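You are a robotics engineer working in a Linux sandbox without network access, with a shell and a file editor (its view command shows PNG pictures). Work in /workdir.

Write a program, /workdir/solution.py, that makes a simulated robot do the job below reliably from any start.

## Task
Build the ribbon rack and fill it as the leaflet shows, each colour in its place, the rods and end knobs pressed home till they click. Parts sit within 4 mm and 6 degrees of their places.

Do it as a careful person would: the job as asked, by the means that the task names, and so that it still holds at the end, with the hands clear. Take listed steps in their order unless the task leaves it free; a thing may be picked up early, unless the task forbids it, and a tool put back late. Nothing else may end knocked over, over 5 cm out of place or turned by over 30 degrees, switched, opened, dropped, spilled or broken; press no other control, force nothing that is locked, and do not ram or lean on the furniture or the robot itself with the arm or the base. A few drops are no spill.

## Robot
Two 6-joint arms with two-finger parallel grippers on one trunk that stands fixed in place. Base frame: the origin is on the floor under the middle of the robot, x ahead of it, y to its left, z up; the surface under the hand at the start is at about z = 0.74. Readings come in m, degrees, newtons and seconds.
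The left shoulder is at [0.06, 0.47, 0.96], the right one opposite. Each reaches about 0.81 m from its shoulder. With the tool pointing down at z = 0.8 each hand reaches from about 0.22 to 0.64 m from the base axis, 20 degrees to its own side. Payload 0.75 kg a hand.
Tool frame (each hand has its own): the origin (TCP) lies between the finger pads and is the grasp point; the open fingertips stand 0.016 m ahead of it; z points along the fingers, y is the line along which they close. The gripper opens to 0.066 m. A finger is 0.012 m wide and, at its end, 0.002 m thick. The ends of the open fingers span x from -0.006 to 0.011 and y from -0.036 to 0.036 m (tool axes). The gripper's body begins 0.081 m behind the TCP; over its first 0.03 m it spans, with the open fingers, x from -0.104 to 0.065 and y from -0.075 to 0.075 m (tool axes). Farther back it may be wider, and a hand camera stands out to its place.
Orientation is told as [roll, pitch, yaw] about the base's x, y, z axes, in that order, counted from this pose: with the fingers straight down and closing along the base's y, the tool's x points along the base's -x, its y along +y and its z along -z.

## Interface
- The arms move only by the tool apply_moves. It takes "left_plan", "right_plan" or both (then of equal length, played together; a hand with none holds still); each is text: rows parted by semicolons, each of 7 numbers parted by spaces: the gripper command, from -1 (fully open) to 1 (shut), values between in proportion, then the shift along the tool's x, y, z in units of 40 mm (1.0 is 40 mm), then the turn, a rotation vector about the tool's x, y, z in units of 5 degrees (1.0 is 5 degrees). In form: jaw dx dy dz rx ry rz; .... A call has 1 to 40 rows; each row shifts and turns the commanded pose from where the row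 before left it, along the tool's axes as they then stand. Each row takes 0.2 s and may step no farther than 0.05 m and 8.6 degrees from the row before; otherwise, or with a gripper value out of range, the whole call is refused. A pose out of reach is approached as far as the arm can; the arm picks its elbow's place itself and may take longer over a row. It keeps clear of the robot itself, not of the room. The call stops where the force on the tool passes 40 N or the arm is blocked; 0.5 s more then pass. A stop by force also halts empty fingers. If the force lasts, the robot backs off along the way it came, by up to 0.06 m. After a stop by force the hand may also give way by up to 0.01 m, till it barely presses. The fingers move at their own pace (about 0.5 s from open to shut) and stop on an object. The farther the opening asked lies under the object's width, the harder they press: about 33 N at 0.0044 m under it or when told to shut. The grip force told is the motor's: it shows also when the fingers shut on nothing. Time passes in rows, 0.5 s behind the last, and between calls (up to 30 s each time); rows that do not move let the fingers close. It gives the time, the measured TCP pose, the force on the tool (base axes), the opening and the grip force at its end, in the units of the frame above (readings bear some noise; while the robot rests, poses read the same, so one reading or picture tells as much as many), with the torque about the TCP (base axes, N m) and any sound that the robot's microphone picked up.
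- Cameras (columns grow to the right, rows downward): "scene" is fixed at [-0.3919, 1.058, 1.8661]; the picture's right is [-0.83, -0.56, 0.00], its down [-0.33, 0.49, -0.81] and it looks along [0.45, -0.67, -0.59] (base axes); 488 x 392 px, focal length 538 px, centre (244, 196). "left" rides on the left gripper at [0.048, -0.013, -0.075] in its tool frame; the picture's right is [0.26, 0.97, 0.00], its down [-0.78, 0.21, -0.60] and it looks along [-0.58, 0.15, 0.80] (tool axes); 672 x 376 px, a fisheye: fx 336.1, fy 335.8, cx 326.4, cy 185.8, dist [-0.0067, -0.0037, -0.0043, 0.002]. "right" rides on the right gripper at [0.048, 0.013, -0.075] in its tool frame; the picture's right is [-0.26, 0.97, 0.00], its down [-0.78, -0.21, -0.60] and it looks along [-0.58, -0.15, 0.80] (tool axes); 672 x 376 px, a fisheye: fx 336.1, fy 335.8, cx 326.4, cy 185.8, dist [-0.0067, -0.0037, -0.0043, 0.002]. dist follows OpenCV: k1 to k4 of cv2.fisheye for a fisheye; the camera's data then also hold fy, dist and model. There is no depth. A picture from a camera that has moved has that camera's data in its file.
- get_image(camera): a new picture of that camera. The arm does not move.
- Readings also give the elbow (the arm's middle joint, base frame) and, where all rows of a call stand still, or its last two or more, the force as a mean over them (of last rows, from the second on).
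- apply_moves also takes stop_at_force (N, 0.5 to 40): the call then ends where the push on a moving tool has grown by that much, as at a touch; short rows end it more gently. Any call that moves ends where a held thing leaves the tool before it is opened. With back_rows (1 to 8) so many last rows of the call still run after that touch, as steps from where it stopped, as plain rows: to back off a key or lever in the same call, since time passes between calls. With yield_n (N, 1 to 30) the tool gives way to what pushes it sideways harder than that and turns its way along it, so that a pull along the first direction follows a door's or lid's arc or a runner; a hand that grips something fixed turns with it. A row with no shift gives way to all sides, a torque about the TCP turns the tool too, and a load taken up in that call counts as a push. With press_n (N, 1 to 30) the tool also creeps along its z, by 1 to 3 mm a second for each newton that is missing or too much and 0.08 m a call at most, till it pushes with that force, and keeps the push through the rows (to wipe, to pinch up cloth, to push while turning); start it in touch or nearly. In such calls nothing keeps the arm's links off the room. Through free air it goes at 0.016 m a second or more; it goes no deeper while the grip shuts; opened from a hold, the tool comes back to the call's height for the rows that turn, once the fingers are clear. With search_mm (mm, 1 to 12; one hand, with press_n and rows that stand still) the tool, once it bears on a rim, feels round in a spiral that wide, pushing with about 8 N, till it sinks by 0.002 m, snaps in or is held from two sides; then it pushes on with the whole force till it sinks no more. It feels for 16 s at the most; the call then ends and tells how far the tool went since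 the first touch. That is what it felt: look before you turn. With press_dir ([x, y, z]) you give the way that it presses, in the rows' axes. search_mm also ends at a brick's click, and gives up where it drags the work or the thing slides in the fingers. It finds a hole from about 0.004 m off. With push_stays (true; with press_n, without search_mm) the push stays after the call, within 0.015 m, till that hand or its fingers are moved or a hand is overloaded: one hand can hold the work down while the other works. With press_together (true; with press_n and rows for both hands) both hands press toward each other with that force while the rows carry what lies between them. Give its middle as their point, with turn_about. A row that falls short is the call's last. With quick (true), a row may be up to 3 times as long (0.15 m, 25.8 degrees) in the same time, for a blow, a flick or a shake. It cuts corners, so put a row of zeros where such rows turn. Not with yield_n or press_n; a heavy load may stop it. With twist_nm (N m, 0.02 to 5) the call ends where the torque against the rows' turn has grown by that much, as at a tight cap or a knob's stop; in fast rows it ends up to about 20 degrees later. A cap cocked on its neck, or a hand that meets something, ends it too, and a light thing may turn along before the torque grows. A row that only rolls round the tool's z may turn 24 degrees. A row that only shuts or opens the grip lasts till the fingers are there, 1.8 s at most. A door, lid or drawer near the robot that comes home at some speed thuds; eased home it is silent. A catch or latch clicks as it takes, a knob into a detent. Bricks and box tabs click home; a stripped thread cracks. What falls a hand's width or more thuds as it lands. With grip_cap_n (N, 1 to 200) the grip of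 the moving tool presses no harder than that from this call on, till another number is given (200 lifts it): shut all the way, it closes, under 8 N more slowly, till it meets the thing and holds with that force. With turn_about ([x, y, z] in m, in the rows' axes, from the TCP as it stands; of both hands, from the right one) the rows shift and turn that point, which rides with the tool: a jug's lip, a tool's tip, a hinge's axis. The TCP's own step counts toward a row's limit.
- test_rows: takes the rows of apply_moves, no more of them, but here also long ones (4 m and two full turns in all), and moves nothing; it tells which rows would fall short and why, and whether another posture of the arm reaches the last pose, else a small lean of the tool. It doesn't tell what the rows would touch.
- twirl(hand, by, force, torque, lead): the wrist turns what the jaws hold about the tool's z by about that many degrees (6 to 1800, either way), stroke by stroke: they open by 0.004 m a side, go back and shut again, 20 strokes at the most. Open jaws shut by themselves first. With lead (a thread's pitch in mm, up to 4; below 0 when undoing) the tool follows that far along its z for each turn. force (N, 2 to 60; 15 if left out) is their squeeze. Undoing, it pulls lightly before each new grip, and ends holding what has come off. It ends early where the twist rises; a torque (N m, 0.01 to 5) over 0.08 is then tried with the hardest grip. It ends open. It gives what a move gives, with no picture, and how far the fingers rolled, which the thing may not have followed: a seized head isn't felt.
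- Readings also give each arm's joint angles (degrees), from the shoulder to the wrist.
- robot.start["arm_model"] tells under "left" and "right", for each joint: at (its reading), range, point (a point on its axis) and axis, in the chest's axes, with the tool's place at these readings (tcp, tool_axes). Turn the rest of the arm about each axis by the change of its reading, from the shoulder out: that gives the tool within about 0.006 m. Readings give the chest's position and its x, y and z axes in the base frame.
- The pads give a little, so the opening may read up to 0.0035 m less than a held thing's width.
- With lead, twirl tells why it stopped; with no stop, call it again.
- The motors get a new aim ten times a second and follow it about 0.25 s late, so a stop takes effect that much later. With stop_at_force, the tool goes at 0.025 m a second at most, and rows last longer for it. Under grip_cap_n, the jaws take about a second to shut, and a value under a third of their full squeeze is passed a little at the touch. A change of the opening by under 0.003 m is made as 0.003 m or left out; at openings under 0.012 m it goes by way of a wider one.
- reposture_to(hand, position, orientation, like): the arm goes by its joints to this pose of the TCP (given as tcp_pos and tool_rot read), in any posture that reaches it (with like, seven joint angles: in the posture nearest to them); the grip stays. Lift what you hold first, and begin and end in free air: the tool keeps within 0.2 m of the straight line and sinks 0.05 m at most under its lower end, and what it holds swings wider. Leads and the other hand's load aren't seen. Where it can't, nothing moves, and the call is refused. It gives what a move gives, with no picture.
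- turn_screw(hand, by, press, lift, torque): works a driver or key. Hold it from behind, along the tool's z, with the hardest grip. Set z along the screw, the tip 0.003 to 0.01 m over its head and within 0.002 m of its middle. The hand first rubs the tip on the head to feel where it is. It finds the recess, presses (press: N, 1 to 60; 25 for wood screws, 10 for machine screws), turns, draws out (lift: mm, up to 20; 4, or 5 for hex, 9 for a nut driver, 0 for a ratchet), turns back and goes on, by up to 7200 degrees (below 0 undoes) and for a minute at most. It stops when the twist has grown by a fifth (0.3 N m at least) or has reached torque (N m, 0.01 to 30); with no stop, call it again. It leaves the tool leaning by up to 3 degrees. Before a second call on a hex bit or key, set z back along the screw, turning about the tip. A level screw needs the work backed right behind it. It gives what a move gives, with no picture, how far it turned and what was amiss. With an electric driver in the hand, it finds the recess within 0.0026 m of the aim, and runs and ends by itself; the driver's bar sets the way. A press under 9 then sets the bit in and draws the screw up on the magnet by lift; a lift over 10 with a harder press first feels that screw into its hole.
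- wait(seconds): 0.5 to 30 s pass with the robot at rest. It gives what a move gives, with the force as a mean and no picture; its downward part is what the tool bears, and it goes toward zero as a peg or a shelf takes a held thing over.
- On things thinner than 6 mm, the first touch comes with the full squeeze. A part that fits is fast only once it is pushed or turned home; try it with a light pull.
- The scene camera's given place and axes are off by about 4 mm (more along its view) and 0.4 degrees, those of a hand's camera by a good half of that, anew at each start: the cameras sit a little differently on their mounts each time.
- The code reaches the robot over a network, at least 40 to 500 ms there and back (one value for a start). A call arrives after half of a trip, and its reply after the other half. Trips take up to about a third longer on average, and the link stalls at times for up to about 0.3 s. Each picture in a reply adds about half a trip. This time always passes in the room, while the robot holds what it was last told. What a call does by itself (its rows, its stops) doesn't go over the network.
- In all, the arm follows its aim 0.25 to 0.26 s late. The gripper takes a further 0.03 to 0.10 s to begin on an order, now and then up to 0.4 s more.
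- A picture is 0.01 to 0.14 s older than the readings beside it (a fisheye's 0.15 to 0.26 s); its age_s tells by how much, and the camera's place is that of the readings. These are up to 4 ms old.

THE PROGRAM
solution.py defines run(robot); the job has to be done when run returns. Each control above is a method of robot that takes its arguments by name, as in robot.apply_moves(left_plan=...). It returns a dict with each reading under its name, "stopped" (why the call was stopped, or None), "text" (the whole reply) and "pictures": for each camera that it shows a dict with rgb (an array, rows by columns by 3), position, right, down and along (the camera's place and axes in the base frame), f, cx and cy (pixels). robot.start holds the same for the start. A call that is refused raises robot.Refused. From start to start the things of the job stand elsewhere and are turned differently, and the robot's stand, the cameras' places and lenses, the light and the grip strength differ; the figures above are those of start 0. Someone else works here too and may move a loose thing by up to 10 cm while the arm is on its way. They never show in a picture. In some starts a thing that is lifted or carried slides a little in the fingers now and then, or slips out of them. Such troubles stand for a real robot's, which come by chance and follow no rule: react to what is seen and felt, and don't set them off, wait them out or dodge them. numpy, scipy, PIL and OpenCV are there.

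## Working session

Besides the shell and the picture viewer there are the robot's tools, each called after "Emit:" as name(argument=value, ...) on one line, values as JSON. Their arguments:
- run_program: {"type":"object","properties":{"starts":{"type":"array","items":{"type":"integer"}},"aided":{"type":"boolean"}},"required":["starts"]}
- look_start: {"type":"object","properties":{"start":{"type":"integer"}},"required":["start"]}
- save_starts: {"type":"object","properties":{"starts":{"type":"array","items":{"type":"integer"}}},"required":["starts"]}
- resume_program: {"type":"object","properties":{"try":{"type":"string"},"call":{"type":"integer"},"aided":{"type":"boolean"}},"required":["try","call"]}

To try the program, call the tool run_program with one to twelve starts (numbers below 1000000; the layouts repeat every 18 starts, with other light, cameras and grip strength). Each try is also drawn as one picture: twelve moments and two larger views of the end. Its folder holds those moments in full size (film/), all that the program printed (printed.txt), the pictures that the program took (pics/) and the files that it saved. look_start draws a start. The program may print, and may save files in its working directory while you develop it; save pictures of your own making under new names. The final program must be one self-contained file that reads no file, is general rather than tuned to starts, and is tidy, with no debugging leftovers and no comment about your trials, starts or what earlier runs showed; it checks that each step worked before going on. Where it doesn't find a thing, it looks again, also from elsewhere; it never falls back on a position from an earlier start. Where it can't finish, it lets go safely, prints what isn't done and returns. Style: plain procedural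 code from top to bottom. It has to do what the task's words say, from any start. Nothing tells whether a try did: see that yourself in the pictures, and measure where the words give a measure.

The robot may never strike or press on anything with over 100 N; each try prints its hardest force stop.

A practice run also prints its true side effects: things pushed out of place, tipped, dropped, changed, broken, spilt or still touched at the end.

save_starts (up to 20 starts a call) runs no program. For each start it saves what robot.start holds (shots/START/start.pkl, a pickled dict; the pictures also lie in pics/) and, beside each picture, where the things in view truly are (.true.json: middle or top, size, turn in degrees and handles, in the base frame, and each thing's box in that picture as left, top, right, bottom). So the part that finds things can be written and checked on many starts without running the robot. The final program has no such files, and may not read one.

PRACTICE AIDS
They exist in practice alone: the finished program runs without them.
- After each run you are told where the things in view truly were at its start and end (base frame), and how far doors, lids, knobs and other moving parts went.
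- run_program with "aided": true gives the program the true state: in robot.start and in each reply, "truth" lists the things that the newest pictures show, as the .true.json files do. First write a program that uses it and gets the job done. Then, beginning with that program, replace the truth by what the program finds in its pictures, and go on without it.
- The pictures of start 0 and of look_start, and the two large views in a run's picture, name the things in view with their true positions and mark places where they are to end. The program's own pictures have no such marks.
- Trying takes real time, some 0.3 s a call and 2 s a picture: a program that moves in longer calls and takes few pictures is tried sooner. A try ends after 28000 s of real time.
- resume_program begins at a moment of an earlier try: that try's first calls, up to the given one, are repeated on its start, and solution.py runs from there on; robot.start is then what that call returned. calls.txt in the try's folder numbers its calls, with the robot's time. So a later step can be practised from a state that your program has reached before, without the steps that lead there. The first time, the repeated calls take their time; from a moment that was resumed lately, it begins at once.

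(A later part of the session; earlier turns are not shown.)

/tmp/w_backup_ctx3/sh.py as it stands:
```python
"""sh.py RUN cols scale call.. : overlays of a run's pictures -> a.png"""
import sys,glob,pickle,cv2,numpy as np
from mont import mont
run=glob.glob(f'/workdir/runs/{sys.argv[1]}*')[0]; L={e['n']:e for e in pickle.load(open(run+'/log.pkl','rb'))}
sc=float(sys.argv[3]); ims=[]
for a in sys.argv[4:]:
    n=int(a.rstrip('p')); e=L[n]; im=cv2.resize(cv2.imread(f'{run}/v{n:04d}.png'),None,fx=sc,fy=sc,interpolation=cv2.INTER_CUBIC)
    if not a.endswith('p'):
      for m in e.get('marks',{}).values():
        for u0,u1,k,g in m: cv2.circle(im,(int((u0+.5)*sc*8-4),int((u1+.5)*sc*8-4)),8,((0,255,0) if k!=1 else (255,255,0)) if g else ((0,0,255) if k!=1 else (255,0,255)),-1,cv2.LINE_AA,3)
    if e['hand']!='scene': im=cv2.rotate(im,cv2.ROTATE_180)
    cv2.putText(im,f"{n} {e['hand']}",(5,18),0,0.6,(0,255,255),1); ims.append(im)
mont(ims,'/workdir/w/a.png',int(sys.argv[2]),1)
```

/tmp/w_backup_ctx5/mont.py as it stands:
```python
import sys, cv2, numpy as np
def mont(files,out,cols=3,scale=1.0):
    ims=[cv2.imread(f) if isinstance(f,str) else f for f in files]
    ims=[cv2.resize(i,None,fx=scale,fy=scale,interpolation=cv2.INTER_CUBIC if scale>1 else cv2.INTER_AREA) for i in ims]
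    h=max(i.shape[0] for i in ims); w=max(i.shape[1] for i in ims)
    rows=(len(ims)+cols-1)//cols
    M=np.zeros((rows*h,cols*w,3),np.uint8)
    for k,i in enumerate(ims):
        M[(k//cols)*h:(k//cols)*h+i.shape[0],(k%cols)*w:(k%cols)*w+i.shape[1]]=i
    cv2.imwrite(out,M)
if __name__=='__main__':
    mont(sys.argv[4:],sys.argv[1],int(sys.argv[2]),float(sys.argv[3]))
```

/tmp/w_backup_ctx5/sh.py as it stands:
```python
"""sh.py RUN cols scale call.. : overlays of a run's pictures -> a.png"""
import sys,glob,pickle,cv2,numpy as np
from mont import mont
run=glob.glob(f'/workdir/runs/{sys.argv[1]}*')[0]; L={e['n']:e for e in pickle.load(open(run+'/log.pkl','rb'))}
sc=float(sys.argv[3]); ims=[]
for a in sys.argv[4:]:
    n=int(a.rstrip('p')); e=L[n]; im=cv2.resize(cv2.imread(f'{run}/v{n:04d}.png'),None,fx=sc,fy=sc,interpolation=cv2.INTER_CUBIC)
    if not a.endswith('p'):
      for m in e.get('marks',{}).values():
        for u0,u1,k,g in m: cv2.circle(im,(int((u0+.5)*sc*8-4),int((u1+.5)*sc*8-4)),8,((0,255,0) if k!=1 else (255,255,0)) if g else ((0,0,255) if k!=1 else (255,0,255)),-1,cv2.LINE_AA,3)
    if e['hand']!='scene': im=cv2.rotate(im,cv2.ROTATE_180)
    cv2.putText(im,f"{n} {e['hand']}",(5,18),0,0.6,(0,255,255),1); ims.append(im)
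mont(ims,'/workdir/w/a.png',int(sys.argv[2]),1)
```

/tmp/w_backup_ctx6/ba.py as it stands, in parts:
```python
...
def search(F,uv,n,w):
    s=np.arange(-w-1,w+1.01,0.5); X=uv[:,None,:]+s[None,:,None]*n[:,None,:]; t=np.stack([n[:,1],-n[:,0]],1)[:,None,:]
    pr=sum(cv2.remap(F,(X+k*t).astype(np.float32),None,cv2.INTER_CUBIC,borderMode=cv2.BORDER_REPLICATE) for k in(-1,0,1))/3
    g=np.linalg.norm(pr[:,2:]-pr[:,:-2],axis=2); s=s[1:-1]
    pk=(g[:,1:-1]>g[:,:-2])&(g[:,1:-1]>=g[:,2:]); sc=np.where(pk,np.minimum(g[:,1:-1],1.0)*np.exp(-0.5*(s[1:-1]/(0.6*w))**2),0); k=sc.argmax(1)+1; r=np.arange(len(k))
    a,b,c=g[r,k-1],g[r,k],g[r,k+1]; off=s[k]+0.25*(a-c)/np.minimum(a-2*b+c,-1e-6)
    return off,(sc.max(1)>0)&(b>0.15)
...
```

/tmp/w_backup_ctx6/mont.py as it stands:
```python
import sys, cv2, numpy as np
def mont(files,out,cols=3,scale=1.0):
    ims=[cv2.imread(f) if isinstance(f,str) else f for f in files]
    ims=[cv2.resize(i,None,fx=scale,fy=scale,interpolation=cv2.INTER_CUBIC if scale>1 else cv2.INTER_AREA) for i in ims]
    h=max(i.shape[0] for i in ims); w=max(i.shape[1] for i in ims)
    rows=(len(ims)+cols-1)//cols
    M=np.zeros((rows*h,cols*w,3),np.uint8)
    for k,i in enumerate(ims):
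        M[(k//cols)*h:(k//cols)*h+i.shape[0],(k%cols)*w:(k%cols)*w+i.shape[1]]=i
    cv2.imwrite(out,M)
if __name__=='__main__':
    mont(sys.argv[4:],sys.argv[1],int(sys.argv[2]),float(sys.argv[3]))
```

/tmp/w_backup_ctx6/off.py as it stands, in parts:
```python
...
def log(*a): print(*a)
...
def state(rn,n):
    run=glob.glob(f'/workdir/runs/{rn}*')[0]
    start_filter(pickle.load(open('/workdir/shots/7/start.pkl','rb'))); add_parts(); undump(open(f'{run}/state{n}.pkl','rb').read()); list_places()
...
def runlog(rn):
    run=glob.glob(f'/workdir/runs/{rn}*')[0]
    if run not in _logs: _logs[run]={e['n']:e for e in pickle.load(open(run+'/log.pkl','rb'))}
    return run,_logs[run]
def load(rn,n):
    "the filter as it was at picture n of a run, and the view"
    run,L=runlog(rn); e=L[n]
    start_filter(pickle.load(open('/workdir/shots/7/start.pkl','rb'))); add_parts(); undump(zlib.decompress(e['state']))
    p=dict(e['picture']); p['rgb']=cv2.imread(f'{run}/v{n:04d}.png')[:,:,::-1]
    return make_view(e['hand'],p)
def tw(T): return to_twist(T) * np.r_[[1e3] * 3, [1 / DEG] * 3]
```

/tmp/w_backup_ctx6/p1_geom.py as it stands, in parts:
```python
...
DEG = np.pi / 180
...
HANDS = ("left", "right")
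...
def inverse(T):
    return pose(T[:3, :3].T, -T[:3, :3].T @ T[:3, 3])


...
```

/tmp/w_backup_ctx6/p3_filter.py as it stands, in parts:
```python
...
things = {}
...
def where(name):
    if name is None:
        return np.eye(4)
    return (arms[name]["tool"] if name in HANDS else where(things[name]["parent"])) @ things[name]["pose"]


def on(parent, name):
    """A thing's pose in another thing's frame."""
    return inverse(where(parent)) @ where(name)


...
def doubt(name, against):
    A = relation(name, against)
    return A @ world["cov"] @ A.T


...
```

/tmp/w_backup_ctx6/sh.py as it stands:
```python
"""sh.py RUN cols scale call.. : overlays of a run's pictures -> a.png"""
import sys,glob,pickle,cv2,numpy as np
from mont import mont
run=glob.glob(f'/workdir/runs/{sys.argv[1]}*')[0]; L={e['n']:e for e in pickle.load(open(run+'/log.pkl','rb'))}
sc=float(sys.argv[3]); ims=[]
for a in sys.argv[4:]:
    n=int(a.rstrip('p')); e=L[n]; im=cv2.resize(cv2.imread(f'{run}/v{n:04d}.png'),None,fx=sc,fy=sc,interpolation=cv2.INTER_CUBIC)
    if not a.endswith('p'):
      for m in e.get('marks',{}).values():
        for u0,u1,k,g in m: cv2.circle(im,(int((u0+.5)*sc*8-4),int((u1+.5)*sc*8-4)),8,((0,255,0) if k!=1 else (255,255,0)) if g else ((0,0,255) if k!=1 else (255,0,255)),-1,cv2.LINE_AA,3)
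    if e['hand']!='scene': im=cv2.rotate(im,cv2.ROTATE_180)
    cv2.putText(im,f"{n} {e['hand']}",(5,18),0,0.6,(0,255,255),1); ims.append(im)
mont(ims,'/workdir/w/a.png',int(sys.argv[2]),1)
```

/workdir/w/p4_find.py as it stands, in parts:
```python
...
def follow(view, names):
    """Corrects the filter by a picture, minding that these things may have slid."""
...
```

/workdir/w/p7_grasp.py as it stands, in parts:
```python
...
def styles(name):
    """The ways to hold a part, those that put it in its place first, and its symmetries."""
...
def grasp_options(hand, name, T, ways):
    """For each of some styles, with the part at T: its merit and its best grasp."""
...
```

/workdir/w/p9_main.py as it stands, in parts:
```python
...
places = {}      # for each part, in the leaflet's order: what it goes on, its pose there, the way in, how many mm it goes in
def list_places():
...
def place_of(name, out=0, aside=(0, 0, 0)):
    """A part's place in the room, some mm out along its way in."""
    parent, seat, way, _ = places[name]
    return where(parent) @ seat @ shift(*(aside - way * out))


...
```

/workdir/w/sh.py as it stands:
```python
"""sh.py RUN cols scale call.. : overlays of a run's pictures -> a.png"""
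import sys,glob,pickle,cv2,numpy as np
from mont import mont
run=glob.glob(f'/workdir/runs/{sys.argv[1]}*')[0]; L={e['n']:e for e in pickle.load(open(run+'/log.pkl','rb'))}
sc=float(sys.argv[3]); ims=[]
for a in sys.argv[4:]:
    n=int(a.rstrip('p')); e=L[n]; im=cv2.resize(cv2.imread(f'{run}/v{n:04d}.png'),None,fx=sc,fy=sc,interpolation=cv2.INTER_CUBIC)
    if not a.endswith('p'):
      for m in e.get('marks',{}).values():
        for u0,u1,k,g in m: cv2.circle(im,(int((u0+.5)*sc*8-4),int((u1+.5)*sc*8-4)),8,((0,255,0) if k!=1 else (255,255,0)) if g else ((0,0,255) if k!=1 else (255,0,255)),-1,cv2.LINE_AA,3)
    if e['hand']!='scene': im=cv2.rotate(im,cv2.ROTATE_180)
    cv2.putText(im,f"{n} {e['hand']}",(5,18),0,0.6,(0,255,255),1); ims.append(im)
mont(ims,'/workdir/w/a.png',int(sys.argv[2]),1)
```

```bash
cd /workdir/w; for s in 217 229 232 220; do grep -E "== done knob 3|== end" ../runs/026_start$s/log.txt; done
cat > t19.py <<'E'
from off import *
import re
for s in (217,229,232,220,219,222,224,230,216,221):
    rn=f'026_start{s}'; txt=open(f'/workdir/runs/{rn}/log.txt').read()
    n=int(re.search(r'== done knob 3 call (\d+)',txt).group(1)); state(rn,n)
    name='bar'; ways=styles(name)[0]; goal=place_of(name)
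    print(s,'base',tw(where('base')).round(),'bar on mat',tw(on('mat','bar')).round())
    for hand in HANDS:
        print(' ',hand,'start',np.array([w['merit'] for w in grasp_options(hand,name,where(name),ways)]))
        print(' ',hand,'end  ',np.array([w['merit'] for w in grasp_options(hand,name,goal,ways)]))
E
python3 t19.py
```

```text
== done knob 3 call 612
== end call 664
== done knob 3 call 652
== end call 704
== done knob 3 call 922
== end call 974
== done knob 3 call 774
== end call 826
217 base [387. -49. 768.  -0.  -0. -10.] bar on mat [-112. -121.   42.    1.    0. -180.]
  left start [ 0.83  0.86  0.63  0.66  0.64  0.53  0.66  0.69  0.51 -1.   -1.   -1.   -1.   -1.   -1.   -1.   -1.  ]
  left end   [-0.6  -0.88 -0.77 -0.01 -0.69 -0.6  -0.59 -0.65 -1.   -1.   -1.   -1.   -1.   -1.   -1.   -1.   -1.  ]
  right start [-0.85 -0.88 -0.77 -0.66 -0.69 -0.6  -0.66 -0.69 -0.6  -1.   -1.   -1.   -1.   -1.   -1.   -1.   -1.  ]
  right end   [-0.37 -0.66 -0.51 -0.08  0.3   0.12  0.07 -0.65 -1.   -1.   -1.   -1.   -1.   -1.   -1.   -1.   -1.  ]
229 base [439. -24. 768.  -0.  -0.  -6.] bar on mat [-112. -122.   41.    0.   -0.    0.]
  left start [ 0.85  0.88  0.69  0.66  0.69  0.59  0.66  0.69  0.55 -1.   -1.   -1.   -1.   -1.   -1.   -1.   -1.  ]
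  left end   [-0.57 -0.88 -0.77 -0.57 -0.69 -0.6  -0.58 -0.67 -1.   -1.   -1.   -1.   -1.   -1.   -1.   -1.   -1.  ]
  right start [-0.85 -0.88 -0.77 -0.66 -0.69 -0.6  -0.66 -0.69 -0.6  -1.   -1.   -1.   -1.   -1.   -1.   -1.   -1.  ]
  right end   [-0.56 -0.79 -0.53 -0.08  0.36  0.36  0.1  -0.67 -1.   -1.   -1.   -1.   -1.   -1.   -1.   -1.   -1.  ]
232 base [ 333. -109.  768.   -0.    0.  -18.] bar on mat [-113. -131.   42.    0.   -0. -180.]
  left start [ 0.85  0.6   0.5   0.66  0.43  0.42  0.59  0.52  0.34 -1.   -1.   -1.   -1.   -1.   -1.   -1.   -1.  ]
  left end   [-0.44 -0.88 -1.   -0.53 -1.   -1.   -0.54 -0.69 -1.   -1.   -1.   -1.   -1.   -1.   -1.   -1.   -1.  ]
  right start [-0.85  0.47 -0.11  0.16 -0.69 -0.6  -0.02 -0.69  0.28 -1.   -1.   -1.   -1.   -1.   -1.   -1.   -1.  ]
  right end   [-0.85 -0.73 -1.   -0.66 -1.   -1.   -0.66 -0.69 -1.   -1.   -1.   -1.   -1.   -1.   -1.   -1.   -1.  ]
220 base [432. -54. 768.   0.   0.   2.] bar on mat [-162. -159.   37.   -3.   -2.   15.]
  left start [ 0.77  0.52  0.39  0.54  0.38  0.29  0.66  0.43  0.3  -1.   -1.   -1.   -1.   -1.   -1.   -1.   -1.  ]
  left end   [-0.85 -0.87 -0.77 -0.48 -0.69 -0.6  -0.46 -0.48 -0.87 -1.   -1.   -1.   -1.   -1.   -1.   -1.   -1.  ]
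  right start [-0.85 -0.88 -0.76 -0.66 -0.68 -0.59 -0.66 -0.68 -0.59 -1.   -1.   -1.   -1.   -1.   -1.   -1.   -1.  ]
  right end   [-0.76 -0.78 -0.58 -0.11  0.44  0.49  0.15 -0.53 -0.87 -1.   -1.   -1.   -1.   -1.   -1.   -1.   -1.  ]
219 base [398. -19. 768.  -0.  -0. -12.] bar on mat [-118.  -86.   39.    0.   -1.   36.]
  left start [ 0.79 -0.88 -0.77  0.51 -0.69 -0.6   0.66  0.24 -0.6  -1.   -1.   -1.   -1.   -1.   -1.   -1.   -1.  ]
  left end   [-0.71 -0.88 -0.77 -0.11 -0.69 -0.6   0.04 -0.85 -1.   -1.   -1.   -1.   -1.   -1.   -1.   -1.   -1.  ]
  right start [-0.85 -0.88 -0.77 -0.66 -0.69 -0.6  -0.66 -0.69 -0.6  -1.   -1.   -1.   -1.   -1.   -1.   -1.   -1.  ]
  right end   [-0.34 -0.77 -0.64 -0.16  0.29  0.08  0.02 -0.85 -1.   -1.   -1.   -1.   -1.   -1.   -1.   -1.   -1.  ]
222 base [431. -16. 768.  -0.  -0. -18.] bar on mat [-131.    2.   36.   -4.   -0.    8.]
  left start [ 0.53  0.71  0.46  0.49  0.6   0.39  0.5   0.46  0.36 -1.   -1.   -1.   -1.   -1.   -1.   -1.   -1.  ]
  left end   [-0.7  -0.65 -0.77 -0.04 -0.69 -0.6   0.1  -0.64 -1.   -1.   -1.   -1.   -1.   -1.   -1.   -1.   -1.  ]
  right start [-0.85 -0.87 -0.76 -0.66 -0.68 -0.59 -0.66 -0.68 -0.59 -1.   -1.   -1.   -1.   -1.   -1.   -1.   -1.  ]
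  right end   [-0.64 -0.79 -0.77 -0.06  0.36 -0.6  -0.66 -0.69 -1.   -1.   -1.   -1.   -1.   -1.   -1.   -1.   -1.  ]
224 base [394. -41. 768.   0.   0.  -6.] bar on mat [-142.  -92.   16. -109.   24.  114.]
  left start [-1.   -1.   -1.   -1.   -1.   -1.   -1.   -1.   -1.    0.51 -0.01  0.45  0.3  -0.77 -0.64 -0.95 -1.  ]
  left end   [-0.6  -0.88 -0.77 -0.59 -0.69 -0.6  -0.56 -0.75 -1.   -1.   -1.   -1.   -1.   -1.   -1.   -1.   -1.  ]
  right start [-1.   -1.   -1.   -1.   -1.   -1.   -1.   -1.   -1.   -0.86 -0.84 -0.86 -0.84 -0.86 -0.84 -0.95 -1.  ]
  right end   [-0.48 -0.79 -0.7  -0.1   0.29  0.3   0.06 -0.75 -1.   -1.   -1.   -1.   -1.   -1.   -1.   -1.   -1.  ]
230 base [354.   3. 768.  -0.   0. -10.] bar on mat [-126. -185.   38.   -0.   -7.  144.]
  left start [ 0.81  0.87  0.69  0.65  0.68  0.6   0.65  0.66  0.52 -1.   -1.   -1.   -1.   -1.   -1.   -1.   -1.  ]
  left end   [-0.69 -0.61 -0.77 -0.05 -0.69 -0.6   0.05 -0.68 -0.95 -1.   -1.   -1.   -1.   -1.   -1.   -1.   -1.  ]
  right start [-0.85 -0.87 -0.75 -0.66 -0.68 -0.61 -0.66 -0.68 -0.59 -1.   -1.   -1.   -1.   -1.   -1.   -1.   -1.  ]
  right end   [-0.76 -0.72 -0.77 -0.07  0.08 -0.01  0.01 -0.69 -0.95 -1.   -1.   -1.   -1.   -1.   -1.   -1.   -1.  ]
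216 base [404. -47. 768.   0.   0. -10.] bar on mat [-116. -146.   40.    0.   -0.  141.]
  left start [ 0.85  0.88  0.7   0.66  0.69  0.6   0.66  0.69  0.55 -1.   -1.   -1.   -1.   -1.   -1.   -1.   -1.  ]
  left end   [-0.58 -0.88 -0.77 -0.58 -0.69 -0.6  -0.59 -0.73 -1.   -1.   -1.   -1.   -1.   -1.   -1.   -1.   -1.  ]
  right start [-0.85 -0.88 -0.09 -0.66  0.35  0.11 -0.66 -0.69 -0.6  -1.   -1.   -1.   -1.   -1.   -1.   -1.   -1.  ]
  right end   [-0.42 -0.69 -0.56 -0.02  0.26  0.3   0.03 -0.73 -1.   -1.   -1.   -1.   -1.   -1.   -1.   -1.   -1.  ]
221 base [355. -37. 768.  -0.  -0. -12.] bar on mat [-155. -201.   36.   -2.   -5.  162.]
  left start [ 0.76  0.63  0.45  0.51  0.45  0.36  0.51  0.58  0.15 -1.   -1.   -1.   -1.   -1.   -1.   -1.   -1.  ]
  left end   [-0.72 -0.88 -0.77 -0.02 -0.69 -0.6   0.04 -0.69 -1.   -1.   -1.   -1.   -1.   -1.   -1.   -1.   -1.  ]
  right start [-0.85 -0.87 -0.78 -0.66 -0.09 -0.61 -0.66 -0.68 -0.61 -1.   -1.   -1.   -1.   -1.   -1.   -1.   -1.  ]
  right end   [-0.84 -0.65 -0.77 -0.03 -0.03 -0.6  -0.54 -0.69 -1.   -1.   -1.   -1.   -1.   -1.   -1.   -1.   -1.  ]
```

```bash
cd /workdir/w; python3 lay.py 2>&1 | tail -22; grep -n "== based" ../runs/026_start218/log.txt; sed -n '/== held upright/,/TROUBLE/p' ../runs/026_start218/log.txt | cut -c1-220 | head -50
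```

```text
0 base [0.453, -0.111] yaw -13.0 slotL/R 0.66 0.60 up [0.458, 0.303] -3.0 tray [ 0.444 -0.392] 12 -3.0 bar ([0.335, 0.163, 0.766], -132.0, 0)
1 base [0.507, -0.037] yaw -10.0 slotL/R 0.64 0.69 up [0.481, 0.385] -4.0 tray [ 0.478 -0.32 ] 12 -7.0 bar ([0.362, 0.272, 0.768], -94.0, 0)
2 base [0.438, -0.009] yaw -170.0 slotL/R 0.67 0.54 up [0.466, 0.37] 0.0 tray [ 0.445 -0.337] 12 8.0 bar ([0.314, 0.312, 0.753], 86.0, 108)
3 base [0.427, -0.083] yaw 66.0 slotL/R 0.59 0.53 up [0.451, 0.335] -1.0 tray [ 0.44  -0.403] 12 4.0 bar ([0.331, 0.253, 0.766], -55.0, 0)
4 base [0.475, -0.083] yaw -1.0 slotL/R 0.64 0.63 up [0.516, 0.37] 0.0 tray [ 0.484 -0.351] 12 -8.0 bar ([0.355, 0.213, 0.763], -75.0, 4)
5 base [0.389, -0.001] yaw -79.0 slotL/R 0.62 0.62 up [0.416, 0.42] 0.0 tray [ 0.419 -0.314] 12 3.0 bar ([0.261, 0.222, 0.763], 72.0, 3)
6 base [0.434, -0.023] yaw -13.0 slotL/R 0.59 0.66 up [0.448, 0.394] 3.0 tray [ 0.458 -0.312] 12 -2.0 bar ([0.316, 0.391, 0.763], -79.0, 3)
7 base [0.439, -0.089] yaw -2.0 slotL/R 0.63 0.60 up [0.447, 0.315] -3.0 tray [ 0.437 -0.414] 12 -1.0 bar ([0.329, 0.202, 0.768], -93.0, 0)
8 base [0.461, -0.036] yaw 17.0 slotL/R 0.58 0.64 up [0.457, 0.393] -12.0 tray [ 0.452 -0.352] 12 5.0 bar ([0.303, 0.325, 0.763], 54.0, 109)
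9 base [0.471, -0.061] yaw 2.0 slotL/R 0.62 0.64 up [0.467, 0.356] -2.0 tray [ 0.457 -0.34 ] 12 5.0 bar ([0.332, 0.169, 0.76], 118.0, 0)
10 base [0.477, -0.037] yaw 24.0 slotL/R 0.59 0.65 up [0.51, 0.387] 0.0 tray [ 0.483 -0.364] 12 -3.0 bar ([0.382, 0.332, 0.766], -95.0, 0)
11 base [0.464, -0.067] yaw -8.0 slotL/R 0.63 0.64 up [0.456, 0.379] 1.0 tray [ 0.474 -0.335] 12 0.0 bar ([0.329, 0.199, 0.763], -39.0, 4)
12 base [0.463, -0.024] yaw -172.0 slotL/R 0.70 0.54 up [0.417, 0.391] 1.0 tray [ 0.424 -0.318] 12 -1.0 bar ([0.308, 0.268, 0.768], -89.0, 0)
13 base [0.49, 0.012] yaw 24.0 slotL/R 0.56 0.69 up [0.52, 0.423] -3.0 tray [ 0.488 -0.301] 12 -2.0 bar ([0.403, 0.308, 0.768], -93.0, 0)
14 base [0.49, 0.028] yaw 6.0 slotL/R 0.57 0.72 up [0.453, 0.46] 4.0 tray [ 0.428 -0.258] 12 -2.0 bar ([0.341, 0.269, 0.764], 58.0, 5)
15 base [0.428, -0.127] yaw 1.0 slotL/R 0.65 0.57 up [0.434, 0.275] 11.0 tray [ 0.449 -0.43 ] 12 -8.0 bar ([0.33, 0.059, 0.76], 141.0, 0)
16 base [0.402, -0.153] yaw -174.0 slotL/R 0.78 0.41 up [0.405, 0.249] 3.0 tray [ 0.402 -0.456] 12 4.0 bar ([0.3, 0.123, 0.768], -87.0, 0)
17 base [0.392, -0.192] yaw -86.0 slotL/R 0.79 0.49 up [0.402, 0.241] -3.0 tray [ 0.4   -0.504] 12 -4.0 bar ([0.283, 0.128, 0.768], -93.0, 0)
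83:== based call 59
== held upright call 66
  #67 l t135 n10 at [427.  31. 949.] err [-1.4  0.9 -1.1 -0.2 -0.2 -0.1] F [-5.8, 8.2, -4.9] gap 17.6 g 33.4
  #68 r t138 n7 at [ 326. -167.  932.] err [ 1.  -0.8  1.2  0.  -0.2 -0.3] F [0.0, 0.8, 2.5] gap 65.5 g 0.0
  #69 r see mat:7/0.14 tray:32/0.94 base:158/0.94 up:131/0.30 knob3:10/0.20 s10:26/0.81 s5:14/1.00 s9:34/0.91
  #70 l t140 n2 at [453.  27. 915.] err [ 1.  -1.8  0.5 -0.4 -0.1 -0.2] F [-1.8, 2.0, -2.1] gap 17.6 g 32.9
  #71 r see tray:32/0.94 base:159/0.94 up:148/0.98 knob1:6/0.00 s5:14/1.00 s9:34/0.94 s10:25/0.80
  #72 l see f-1:71/0.82 mat:49/0.96 tray:31/0.61 base:67/0.99 up:78/0.95 rod1:44/0.92 rod2:44/0.95 rod3:42/0.90 knob1:12/1.00 knob2:22/0.91 knob3:16/0.88 s5:10/0.00 s9:46/0.15 s10:16/0.06
  #73 l t145 n6 at [413.  32. 880.] err [ 3.1  0.8  3.3 -0.2 -0.1  0.1] F [6.2, -8.2, -2.2] gap 17.6 g 32.7
  #74 r see tray:33/0.94 base:105/0.87 up:121/0.94 s5:15/1.00 s9:34/0.94 s10:25/0.76
  #75 l see f-1:71/0.83 mat:14/1.00 tray:30/0.97 base:84/0.82 up:77/0.92 rod1:15/0.87 rod2:42/0.93 rod3:36/0.91 knob1:22/0.86 knob2:26/0.92 knob3:33/1.00 s5:25/0.12 s9:46/0.20 s10:14/0.00
  #76 l t149 n1 at [413.  31. 880.] err [ 2.6  0.6  2.7 -0.1 -0.4 -0.1] F [-4.0, 6.9, 0.2] gap 17.6 g 33.0
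  #77 r see tray:33/0.94 base:103/0.89 up:121/0.96 s5:15/1.00 s9:34/0.94 s10:25/0.76
  #78 l see f-1:71/0.83 mat:15/1.00 tray:31/0.94 base:85/0.75 up:76/0.93 rod1:16/0.92 rod2:42/0.88 rod3:36/0.88 knob1:22/0.82 knob2:26/0.92 knob3:33/1.00 s5:23/0.17 s9:46/0.13 s10:13/0.00
   lined up upright [-0.1  0.6  1.1 -0.1  0.5 -0.3] hold [  21.     0.    78.2    0.3 -162.9   -0.3]
  #79 l t155 n5 at [418.  31. 877.] err [ 5.5  0.4  9.8 -0.6 -0.8 -0.1] F [4.1, -0.9, 7.2] gap 17.6 g 33.4
  #80 r see tray:33/0.91 base:104/0.87 up:108/0.97 s5:16/1.00 s9:34/0.94 s10:25/0.80
  #81 l see f-1:71/0.85 mat:17/0.94 tray:34/0.82 base:82/1.00 up:83/0.98 rod1:20/0.95 rod2:42/0.90 rod3:37/0.89 knob1:19/0.95 knob2:28/0.96 knob3:34/1.00 s5:15/0.00 s9:48/0.15 s10:12/0.08
   entered upright 4.5 -4.5 [ 1.5  0.9 26.8  0.5  3.3  0.3]
  #82 l t159 n2 at [418.  31. 882.] err [-0.2  0.3 -3.5  0.3  0.4  0.1] F [-0.2, 0.5, -6.5] gap 17.6 g 32.7
  #83 l t160 n1 at [414.  32. 880.] err [ 2.1  0.4  1.   0.1  0.1 -0.1] F [5.6, -7.6, -2.2] gap 17.6 g 33.4
  #84 r see tray:33/0.94 base:106/0.89 up:124/0.96 s5:16/1.00 s9:34/0.94 s10:25/0.76
  #85 l see f-1:71/0.83 mat:17/0.94 tray:35/0.71 base:84/0.81 up:83/0.89 rod1:40/0.97 rod2:41/0.89 rod3:36/0.91 knob1:17/0.88 knob2:27/0.89 knob3:33/0.97 s5:21/0.14 s9:46/0.15 s10:17/0.06
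   lined up upright [ 0.3 -0.   0.8 -0.3  0.3 -0. ] hold [  27.5    0.6   76.2    0.  -158.1    0.4]
  #86 l t166 n5 at [416.  31. 878.] err [ 3.9 -0.4 11.1 -0.5 -1.1  0.1] F [-0.8, 2.5, 11.9] gap 17.6 g 33.1
  #87 r see tray:34/0.94 base:106/0.92 up:111/0.96 s5:16/1.00 s9:34/0.85 s10:25/0.80
  #88 l see f-1:71/0.80 mat:17/0.94 tray:36/0.69 base:84/0.94 up:85/0.96 rod1:45/0.96 rod2:40/0.92 rod3:37/0.86 knob1:13/0.77 knob2:27/1.00 knob3:35/1.00 s5:16/0.12 s9:46/0.13 s10:17/0.18
   entered upright 4.5 -5.7 [ 1.7  0.5 28.   0.6  0.8  0.4]
  #89 l t170 n2 at [416.  30. 883.] err [ 0.3 -0.5 -3.9  0.2  0.2  0.2] F [1.0, -1.2, -6.0] gap 17.6 g 33.0
  #90 l t171 n1 at [414.  31. 879.] err [ 1.1 -0.4 -0.4  0.1 -0.2 -0.1] F [4.8, -6.4, -2.3] gap 17.6 g 33.3
  #91 r see tray:34/0.94 base:101/0.88 up:126/0.94 s5:16/1.00 s9:34/0.94 s10:25/0.80
  #92 l see f-1:71/0.82 mat:19/0.95 tray:35/0.66 base:83/0.83 up:84/0.94 rod1:44/0.95 rod2:41/0.90 rod3:36/0.88 knob1:12/0.83 knob2:27/0.85 knob3:34/0.97 s5:17/0.18 s9:45/0.18 s10:25/0.24
   lined up upright [ 2.  -0.6  0.2 -0.1 -0.  -0.1] hold [  30.3    1.6   75.5    0.1 -155.7    1.5]
  #93 l t176 n4 at [414.  29. 879.] err [ 2.2 -2.4 11.6 -0.4 -1.  -0.2] F [-0.8, -0.5, 15.6] gap 17.6 g 33.2
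  #94 r see tray:34/0.91 base:87/0.93 up:128/0.96 s5:16/1.00 s9:34/0.88 s10:25/0.76
  #95 l see f-1:71/0.85 mat:21/0.95 tray:35/0.69 base:68/1.00 up:85/0.93 rod1:44/0.93 rod2:40/0.92 rod3:37/0.86 knob1:10/0.80 knob2:27/0.93 knob3:34/0.94 s5:17/0.24 s9:46/0.17 s10:25/0.20 s11:5/0.20
   entered upright 4.5 -9.6 [ 7.  -2.5 31.9  0.  -0.1 -0.1]
  #96 l t180 n1 at [413.  28. 882.] err [-0.6 -0.7 -1.5  0.3  0.2  0.1] F [-0.3, 0.6, -6.8] gap 17.6 g 32.8
  #97 l t182 n1 at [409.  31. 879.] err [ 0.5 -1.1  3.  -0.5 -0.2  0. ] F [4.0, -6.7, -3.0] gap 17.6 g 32.8
  #98 r see tray:34/0.94 base:88/0.85 up:126/0.94 s5:17/1.00 s9:34/0.85 s10:25/0.80
  #99 l see f-1:71/0.83 mat:19/0.95 tray:35/0.69 base:66/1.00 up:86/0.91 rod1:44/0.91 rod2:40/0.92 rod3:36/0.88 knob1:13/0.85 knob2:27/0.85 knob3:33/0.97 s5:24/0.17 s9:45/0.16 s10:24/0.21 s11:6/0.33
   lined up upright [-0.5 -2.6  2.7 -0.8 -0.1  0.1] hold [  26.9    1.4   74.5    0.  -154.2    1.4]
  #100 l t187 n5 at [409.  29. 879.] err [ 0.4 -2.3 13.8 -1.  -0.8 -0.1] F [-3.5, 2.7, 12.4] gap 17.6 g 33.4
  #101 r see tray:34/0.94 base:89/0.92 up:125/0.92 s5:17/1.00 s9:34/0.88 s10:25/0.84
  #102 l see f-1:71/0.83 mat:22/0.95 tray:34/0.68 base:67/1.00 up:99/0.87 rod1:44/0.95 rod2:41/0.93 rod3:37/0.86 knob1:11/0.91 knob2:27/0.93 knob3:33/0.88 s5:24/0.12 s9:45/0.11 s10:24/0.17 s11:6/0.17
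   entered upright 4.5 -4.2 [-9.4 -4.4 26.5 -1.5  2.3  0.6]
  #103 l t191 n2 at [409.  30. 884.] err [ 0.3  0.7 -4.4  0.3  0.1  0.2] F [0.0, 0.2, -6.7] gap 17.6 g 33.0
  #104 l t193 n1 at [412.  30. 882.] err [-1.7 -0.5  0.1  0.   0.4 -0. ] F [0.3, -2.2, 0.9] gap 17.6 g 32.7
  #105 r see tray:34/0.94 base:88/0.93 up:129/0.88 s5:17/1.00 s9:34/0.94 s10:25/0.80
  #106 l see f-1:71/0.83 mat:27/0.96 tray:34/0.68 base:75/0.91 up:87/0.91 rod1:43/0.95 rod2:41/0.95 rod3:37/0.86 knob1:7/0.86 knob2:27/0.93 knob3:34/0.94 s5:15/0.20 s9:46/0.17 s10:24/0.33 s11:6/0.33
  #107 l t197 n1 at [407.  32. 878.] err [ 1.5  0.4  0.9  0.  -0.3 -0. ] F [-3.5, 5.8, -0.5] gap 17.6 g 33.5
```

```bash
cd /workdir/w; python3 sh.py 026_start218 2 1 77 80 87 94 78p 88p
```

```text
(no output)
```

View /workdir/w/a.png

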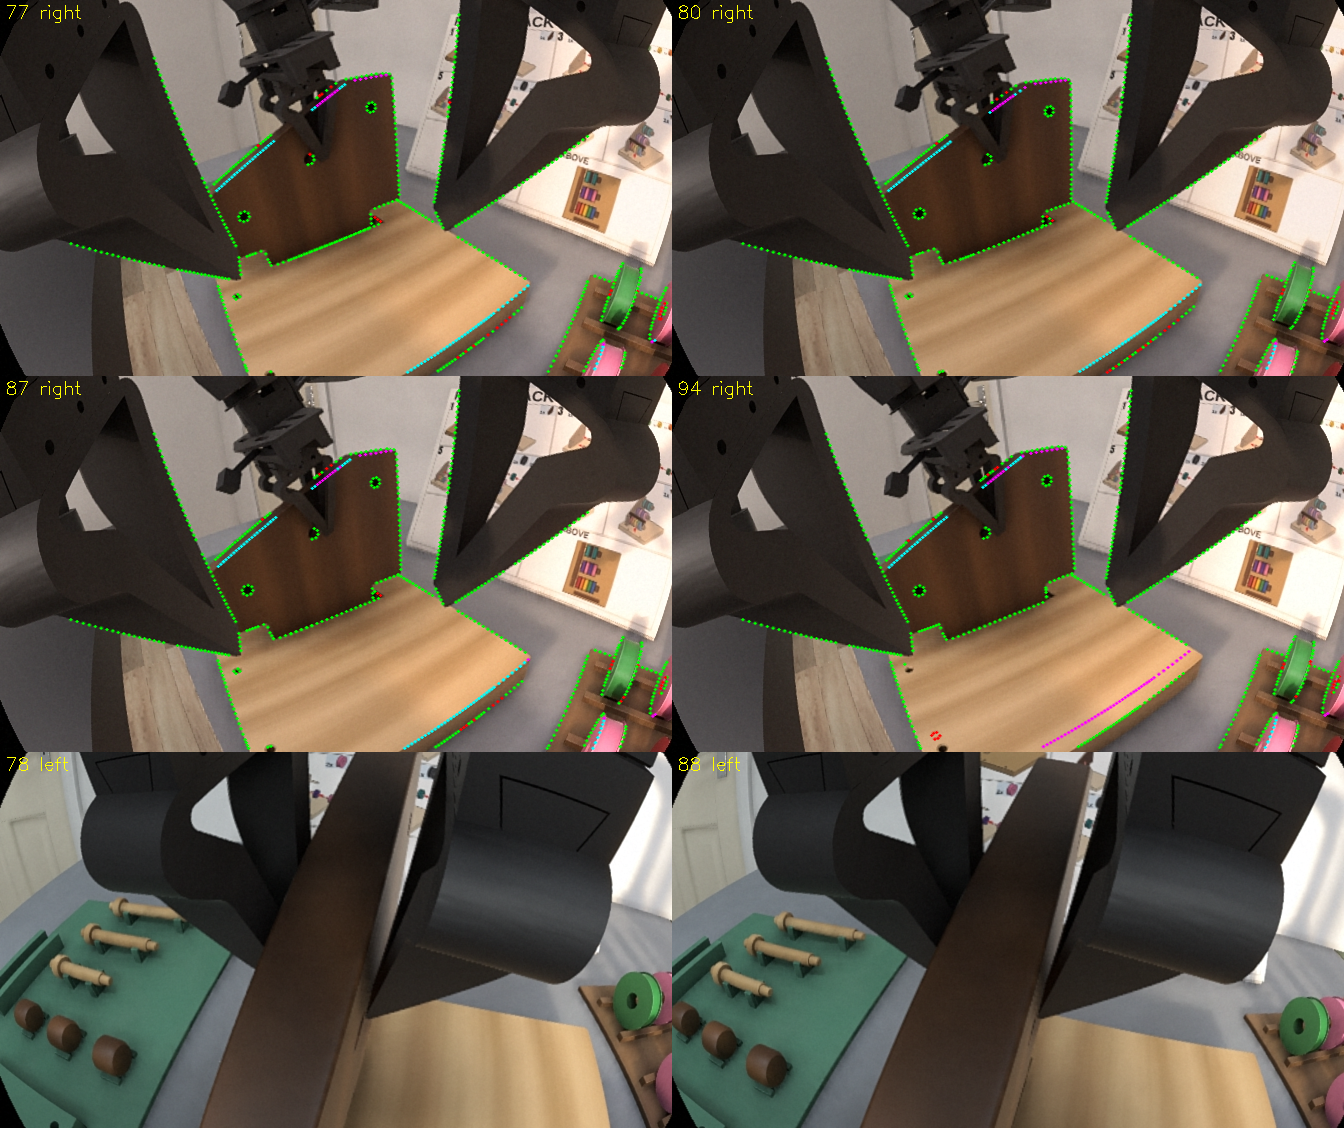

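```bash
cd /workdir/w; ls ../runs/026_start218 | grep -v "^v0" | head -20; sed -n 1,84p ../runs/026_start218/log.txt | grep -E "slide|drag|release|see" | cut -c1-200 | tail -32
```

```text
calls.txt
film
film.png
log.pkl
log.txt
pics
printed.txt
solution.py
state125.pkl
state138.pkl
state167.pkl
state17.pkl
state59.pkl
state66.pkl
  #15 l see try bar 6 [ 305.  311.  750. -129.   12.  122.] mat:70/0.97 base:55/0.47 bar:126/0.83 up:24/0.96 rod1:42/0.76 rod2:38/0.82 rod3:32/0.94 knob1:19/0.95 knob2:24/0.62 knob3:24/0.79
  #17 l see mat:88/0.97 base:59/0.61 bar:131/0.86 up:8/1.00 rod1:13/1.00 rod2:20/0.95 rod3:24/0.92 knob1:30/0.67 knob2:26/0.73 knob3:26/0.81
   slide right 32 of 48 [ -8.  97.   0.   0. 180.   0.]
  #20 r see mat:7/0.00 tray:28/1.00 base:256/0.98 bar:14/0.07 knob3:18/0.06 s5:29/1.00 s6:24/0.88 s9:8/1.00
  #22 r see tray:31/1.00 base:228/0.98 bar:12/0.17 s5:12/0.83 s9:11/1.00
  #26 r see try base 5 [ 429.  -39.  768.    0.    0. -176.] f1:68/0.81 tray:33/1.00 base:175/0.97 s5:46/0.83
   drag [ -4.4  97.1  -4.   -0.7 179.7   1.1] short [-1.2 -2.   0.1  0.2 -0.1 -0.8] base [ 428.9  -39.   767.9    0.1    0.2 -176. ] T [0.26, 0.06, -0.25] gap 25.6
  #28 r see try base 5 [418. -36. 768.   0.  -0. 169.] f1:73/0.81 tray:42/1.00 base:155/0.92 s1:13/0.92
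   drag [  -1.7   96.3   -4.6  -18.4 -179.    -1.1] short [-11.9  -1.3   0.1   0.2   0.1 -10.8] base [418.  -36.  767.9   0.1  -0.4 169.3] T [0.03, -0.02, 0.62] gap 28.6
  #30 r see try base 5 [414. -24. 768.   0.  -1. 146.] mat:6/0.17 base:174/0.94
   drag [  -1.3   96.3   -2.7  -38.1 -175.3   -1.3] short [-20.4   1.7   0.3   0.5   0.5 -12.6] base [413.9 -24.2 767.9   0.4  -0.8 146.3] T [0.35, -0.24, 0.97] gap 34.0
  #32 r see try base 5 [421. -21. 768.  -0.  -1. 118.] base:200/0.92
   drag [  -4.3   96.2   -0.4  -51.9 -171.2   -2. ] short [-18.3  -0.1   0.2   0.7   0.5  -9.5] base [421.2 -20.8 767.9  -0.   -1.  118.4] T [0.09, -0.23, 1.33] gap 40.5
  #34 r see try base 5 [429. -30. 768.  -0.  -1.  85.] base:196/0.90
   drag [  -9.6   96.     1.1  -51.2 -171.1   -2.8] short [-6.7 -1.4  0.   0.7  0.4 -0.4] base [429.1 -30.1 768.   -0.3  -0.8  84.5] T [-0.07, -0.39, 1.36] gap 40.3
  #36 r see try base 5 [431. -33. 768.  -0.  -1.  59.] base:211/0.86
   drag [ -13.3   95.7    2.8  -49.6 -171.3   -3.8] short [-4.1 -1.5 -0.   0.6  0.4  0.3] base [430.7 -32.6 768.   -0.3  -0.6  59.1] T [-0.22, -0.37, 1.19] gap 39.7
  #38 r see try base 5 [432. -36. 768.  -0.  -0.  49.] base:217/0.79
   drag [ -15.8   95.2    2.6  -48.1 -171.9   -3.7] short [-1.6  0.8 -0.2  0.1  0.1  0.5] base [431.6 -36.2 768.2  -0.1  -0.1  49. ] T [-0.23, -0.42, 1.27] gap 38.9
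   release [ -17.3   96.1    1.7   -2.4 -179.9    0. ] gap 25.6
  #42 r see base:227/0.99 rod2:10/0.00 rod3:12/0.00
   slide left 12 of 12 [ 15.  97.   0.   0. 165.   0.]
  #45 l see mat:23/0.96 base:143/0.99 up:26/0.92 rod1:30/0.97 rod2:40/0.93 rod3:35/0.89 knob2:9/1.00 knob3:24/1.00
  #47 l see mat:14/0.64 base:157/0.99 up:15/0.80 rod1:26/0.77 rod2:38/0.79 rod3:34/0.85 knob1:8/1.00 knob2:20/1.00 knob3:30/0.97
  #51 l see try base 5 [426. -33. 768.  -0.  -0.  32.] mat:52/0.85 base:124/0.96 bar:53/0.44 rod1:29/0.97 rod2:9/0.89
   drag [ 19.3  96.6  -2.6  14.2 164.3  -0.4] short [-12.    2.7   0.1   0.2   0.3  -9. ] base [425.8 -33.4 768.   -0.2  -0.3  32.3] T [0.28, 0.12, 0.47] gap 27.9
  #53 l see try base 5 [403. -41. 768.  -1.  -0.   6.] mat:5/0.80 base:140/0.97 up:8/0.75 rod3:22/0.86 knob2:16/0.49 knob3:42/0.83
   drag [ 19.5  96.5  -2.1  27.7 163.2  -0.6] short [-5.6  4.5  0.3  0.6  0.4 -6.9] base [403.  -40.9 767.8  -0.6  -0.4   6.4] T [0.44, 0.03, 0.7] gap 31.7
  #55 l see try base 5 [388. -39. 768.  -0.  -0.  -8.] base:135/0.99 rod1:17/1.00 rod2:32/0.94 knob3:15/0.80
   drag [ 20.7  96.2  -1.   33.  162.8  -0.3] short [ 1.1  2.6  0.3  0.4  0.5 -2.2] base [388.5 -39.3 767.8  -0.5  -0.4  -7.8] T [0.2, 0.11, 0.95] gap 33.2
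   release [ 22.6  97.3  -0.4   1.5 164.8   0.5] gap 25.6
  #59 l see base:155/1.00 rod3:31/0.84 knob1:14/0.86 knob2:34/0.82 knob3:42/0.71
```

```bash
cd /workdir/w; python3 sh.py 026_start218 2 1 59 69 71 74p
```

```text
(no output)
```

View /workdir/w/a.png

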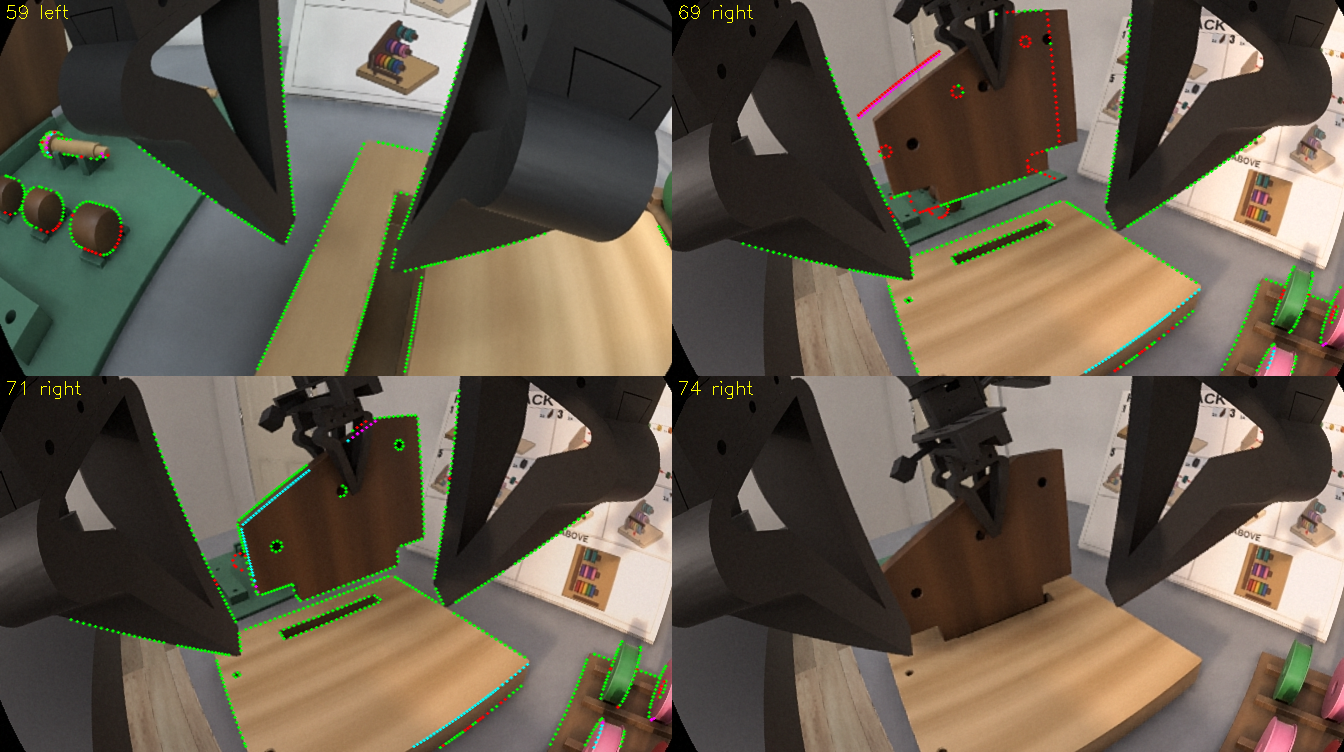

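```bash
cd /workdir/w; cat > t20.py <<'E'
from off import *
rn=sys.argv[1]; name=sys.argv[2]
for n in map(int,sys.argv[3:]):
    v=load(rn,n); list_places(); e=runlog(rn)[1][n]
    holder=things[name]['parent']
    def show(t): print(n,v['hand'][0],t,tw(inverse(place_of(name))@where(name)).round(1),'sd',(np.sqrt(np.diag(doubt(name,places[name][0])))*np.r_[[1e3]*3,[1/DEG]*3]).round(2),'hold',tw(on(holder,name)).round(1),'base',tw(where('base')).round(1))
    show('before'); follow(v,e['names']); show('after ')
E
python3 t20.py 026_start218 upright 69 71 72 74 75 77 78 80 81
```

```text
69 r before [-1.1  0.  91.5 -0.2 -0.2 -0.1] sd [2.95 1.29 1.44 0.46 1.52 0.5 ] hold [  37.5    0.    82.1   -0.  -165.    -0. ] base [387.8 -39.6 768.   -0.   -0.   -8.9]
69 r after  [-24.6  -2.4  91.5  -0.2  -0.2  -0.4] sd [3.3  2.13 1.44 0.46 1.52 0.6 ] hold [  37.5   -0.    82.1   -0.  -165.    -0. ] base [411.7 -40.9 768.   -0.   -0.   -8.6]
71 r before [ 1.6 -2.2 57.8 -0.4 -0.2 -0.2] sd [3.86 2.41 1.79 0.53 1.82 0.72] hold [  37.5   -0.    82.1   -0.  -165.    -0. ] base [411.7 -40.9 768.   -0.   -0.   -8.6]
71 r after  [26.5  1.4 57.8  0.3 -0.2  0.1] sd [0.43 0.61 0.37 0.29 0.22 0.38] hold [  14.     0.9   88.4   -0.2 -165.     1. ] base [411.3 -42.3 768.   -0.   -0.   -8.7]
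72 l before [26.5  1.3 57.4  0.4 -0.4  0.3] sd [2.63 0.83 1.58 0.48 1.52 0.54] hold [  14.     0.9   88.4   -0.2 -165.     1. ] base [411.3 -42.3 768.   -0.   -0.   -8.7]
72 l after  [43.   2.  67.6 -0.4  0.4  0.1] sd [3.69 0.6  1.96 0.18 0.42 0.29] hold [  17.4    0.1   77.6   -0.1 -164.    -0. ] base [389.  -40.9 768.   -0.   -0.   -8.7]
74 r before [ 3.2  1.1 32.6 -0.2 -0.2  0.1] sd [4.27 1.49 2.27 0.36 1.1  0.53] hold [  17.4    0.1   77.6   -0.1 -164.    -0. ] base [389.  -40.9 768.   -0.   -0.   -8.7]
74 r after  [-13.8  -0.6  23.2   0.1  -0.5   0.3] sd [0.49 0.76 0.42 0.38 0.27 0.49] hold [  15.9    0.5   87.9   -0.5 -164.4    0.4] base [410.5 -41.9 768.   -0.   -0.   -8.6]
75 l before [-14.6  -1.3  23.1   0.1  -0.6   0.2] sd [2.64 0.95 1.59 0.54 1.53 0.62] hold [  15.9    0.5   87.9   -0.5 -164.4    0.4] base [410.5 -41.9 768.   -0.   -0.   -8.6]
75 l after  [ 1.8  0.8 32.4 -0.2 -0.2 -0.1] sd [3.74 0.47 1.91 0.17 0.43 0.37] hold [  17.8    0.1   77.9    0.  -164.    -0.1] base [389.8 -41.4 768.   -0.   -0.   -8.6]
77 r before [ 3.1  0.9 32.  -0.1 -0.4 -0.1] sd [4.21 1.17 2.16 0.31 1.09 0.54] hold [  17.8    0.1   77.8    0.  -163.9   -0.1] base [389.8 -41.4 768.   -0.   -0.   -8.6]
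77 r after  [-14.8  -1.1  22.5   0.4   0.1  -0. ] sd [0.47 0.61 0.4  0.34 0.27 0.47] hold [  18.1    0.8   87.6   -0.  -163.4    0.5] base [410.3 -41.7 768.   -0.   -0.   -8.6]
78 l before [-14.7  -1.3  22.2   0.4  -0.    0.1] sd [2.64 0.83 1.58 0.51 1.52 0.6 ] hold [  18.1    0.8   87.6   -0.  -163.4    0.5] base [410.3 -41.7 768.   -0.   -0.   -8.6]
78 l after  [-0.1  0.6 30.4 -0.1  0.5 -0.3] sd [3.71 0.63 1.89 0.17 0.44 0.38] hold [  21.     0.    78.2    0.3 -162.9   -0.3] base [390.2 -41.4 767.9  -0.   -0.   -8.5]
80 r before [ 6.6  0.6 27.6 -0.5 -0.9 -0.1] sd [4.21 1.29 2.17 0.32 1.1  0.56] hold [  21.     0.    78.2    0.3 -162.9   -0.3] base [390.2 -41.4 767.9  -0.   -0.   -8.5]
80 r after  [-13.6   0.3  20.2   1.3   3.    0.6] sd [0.48 0.67 0.4  0.37 0.25 0.41] hold [  23.6    2.5   85.2   -0.2 -158.9    2.4] base [410.2 -41.7 767.9  -0.   -0.   -8.6]
81 l before [-13.3   0.4  19.5   1.4   2.9   0.7] sd [2.62 0.87 1.58 0.53 1.52 0.56] hold [  23.6    2.5   85.2   -0.2 -159.     2.4] base [410.2 -41.7 767.9  -0.   -0.   -8.6]
81 l after  [ 1.5  0.9 26.8  0.5  3.3  0.3] sd [3.61 0.3  1.82 0.16 0.41 0.33] hold [  26.6    1.    76.4    0.  -158.5    0.9] base [390.1 -40.8 768.   -0.   -0.   -8.5]
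```

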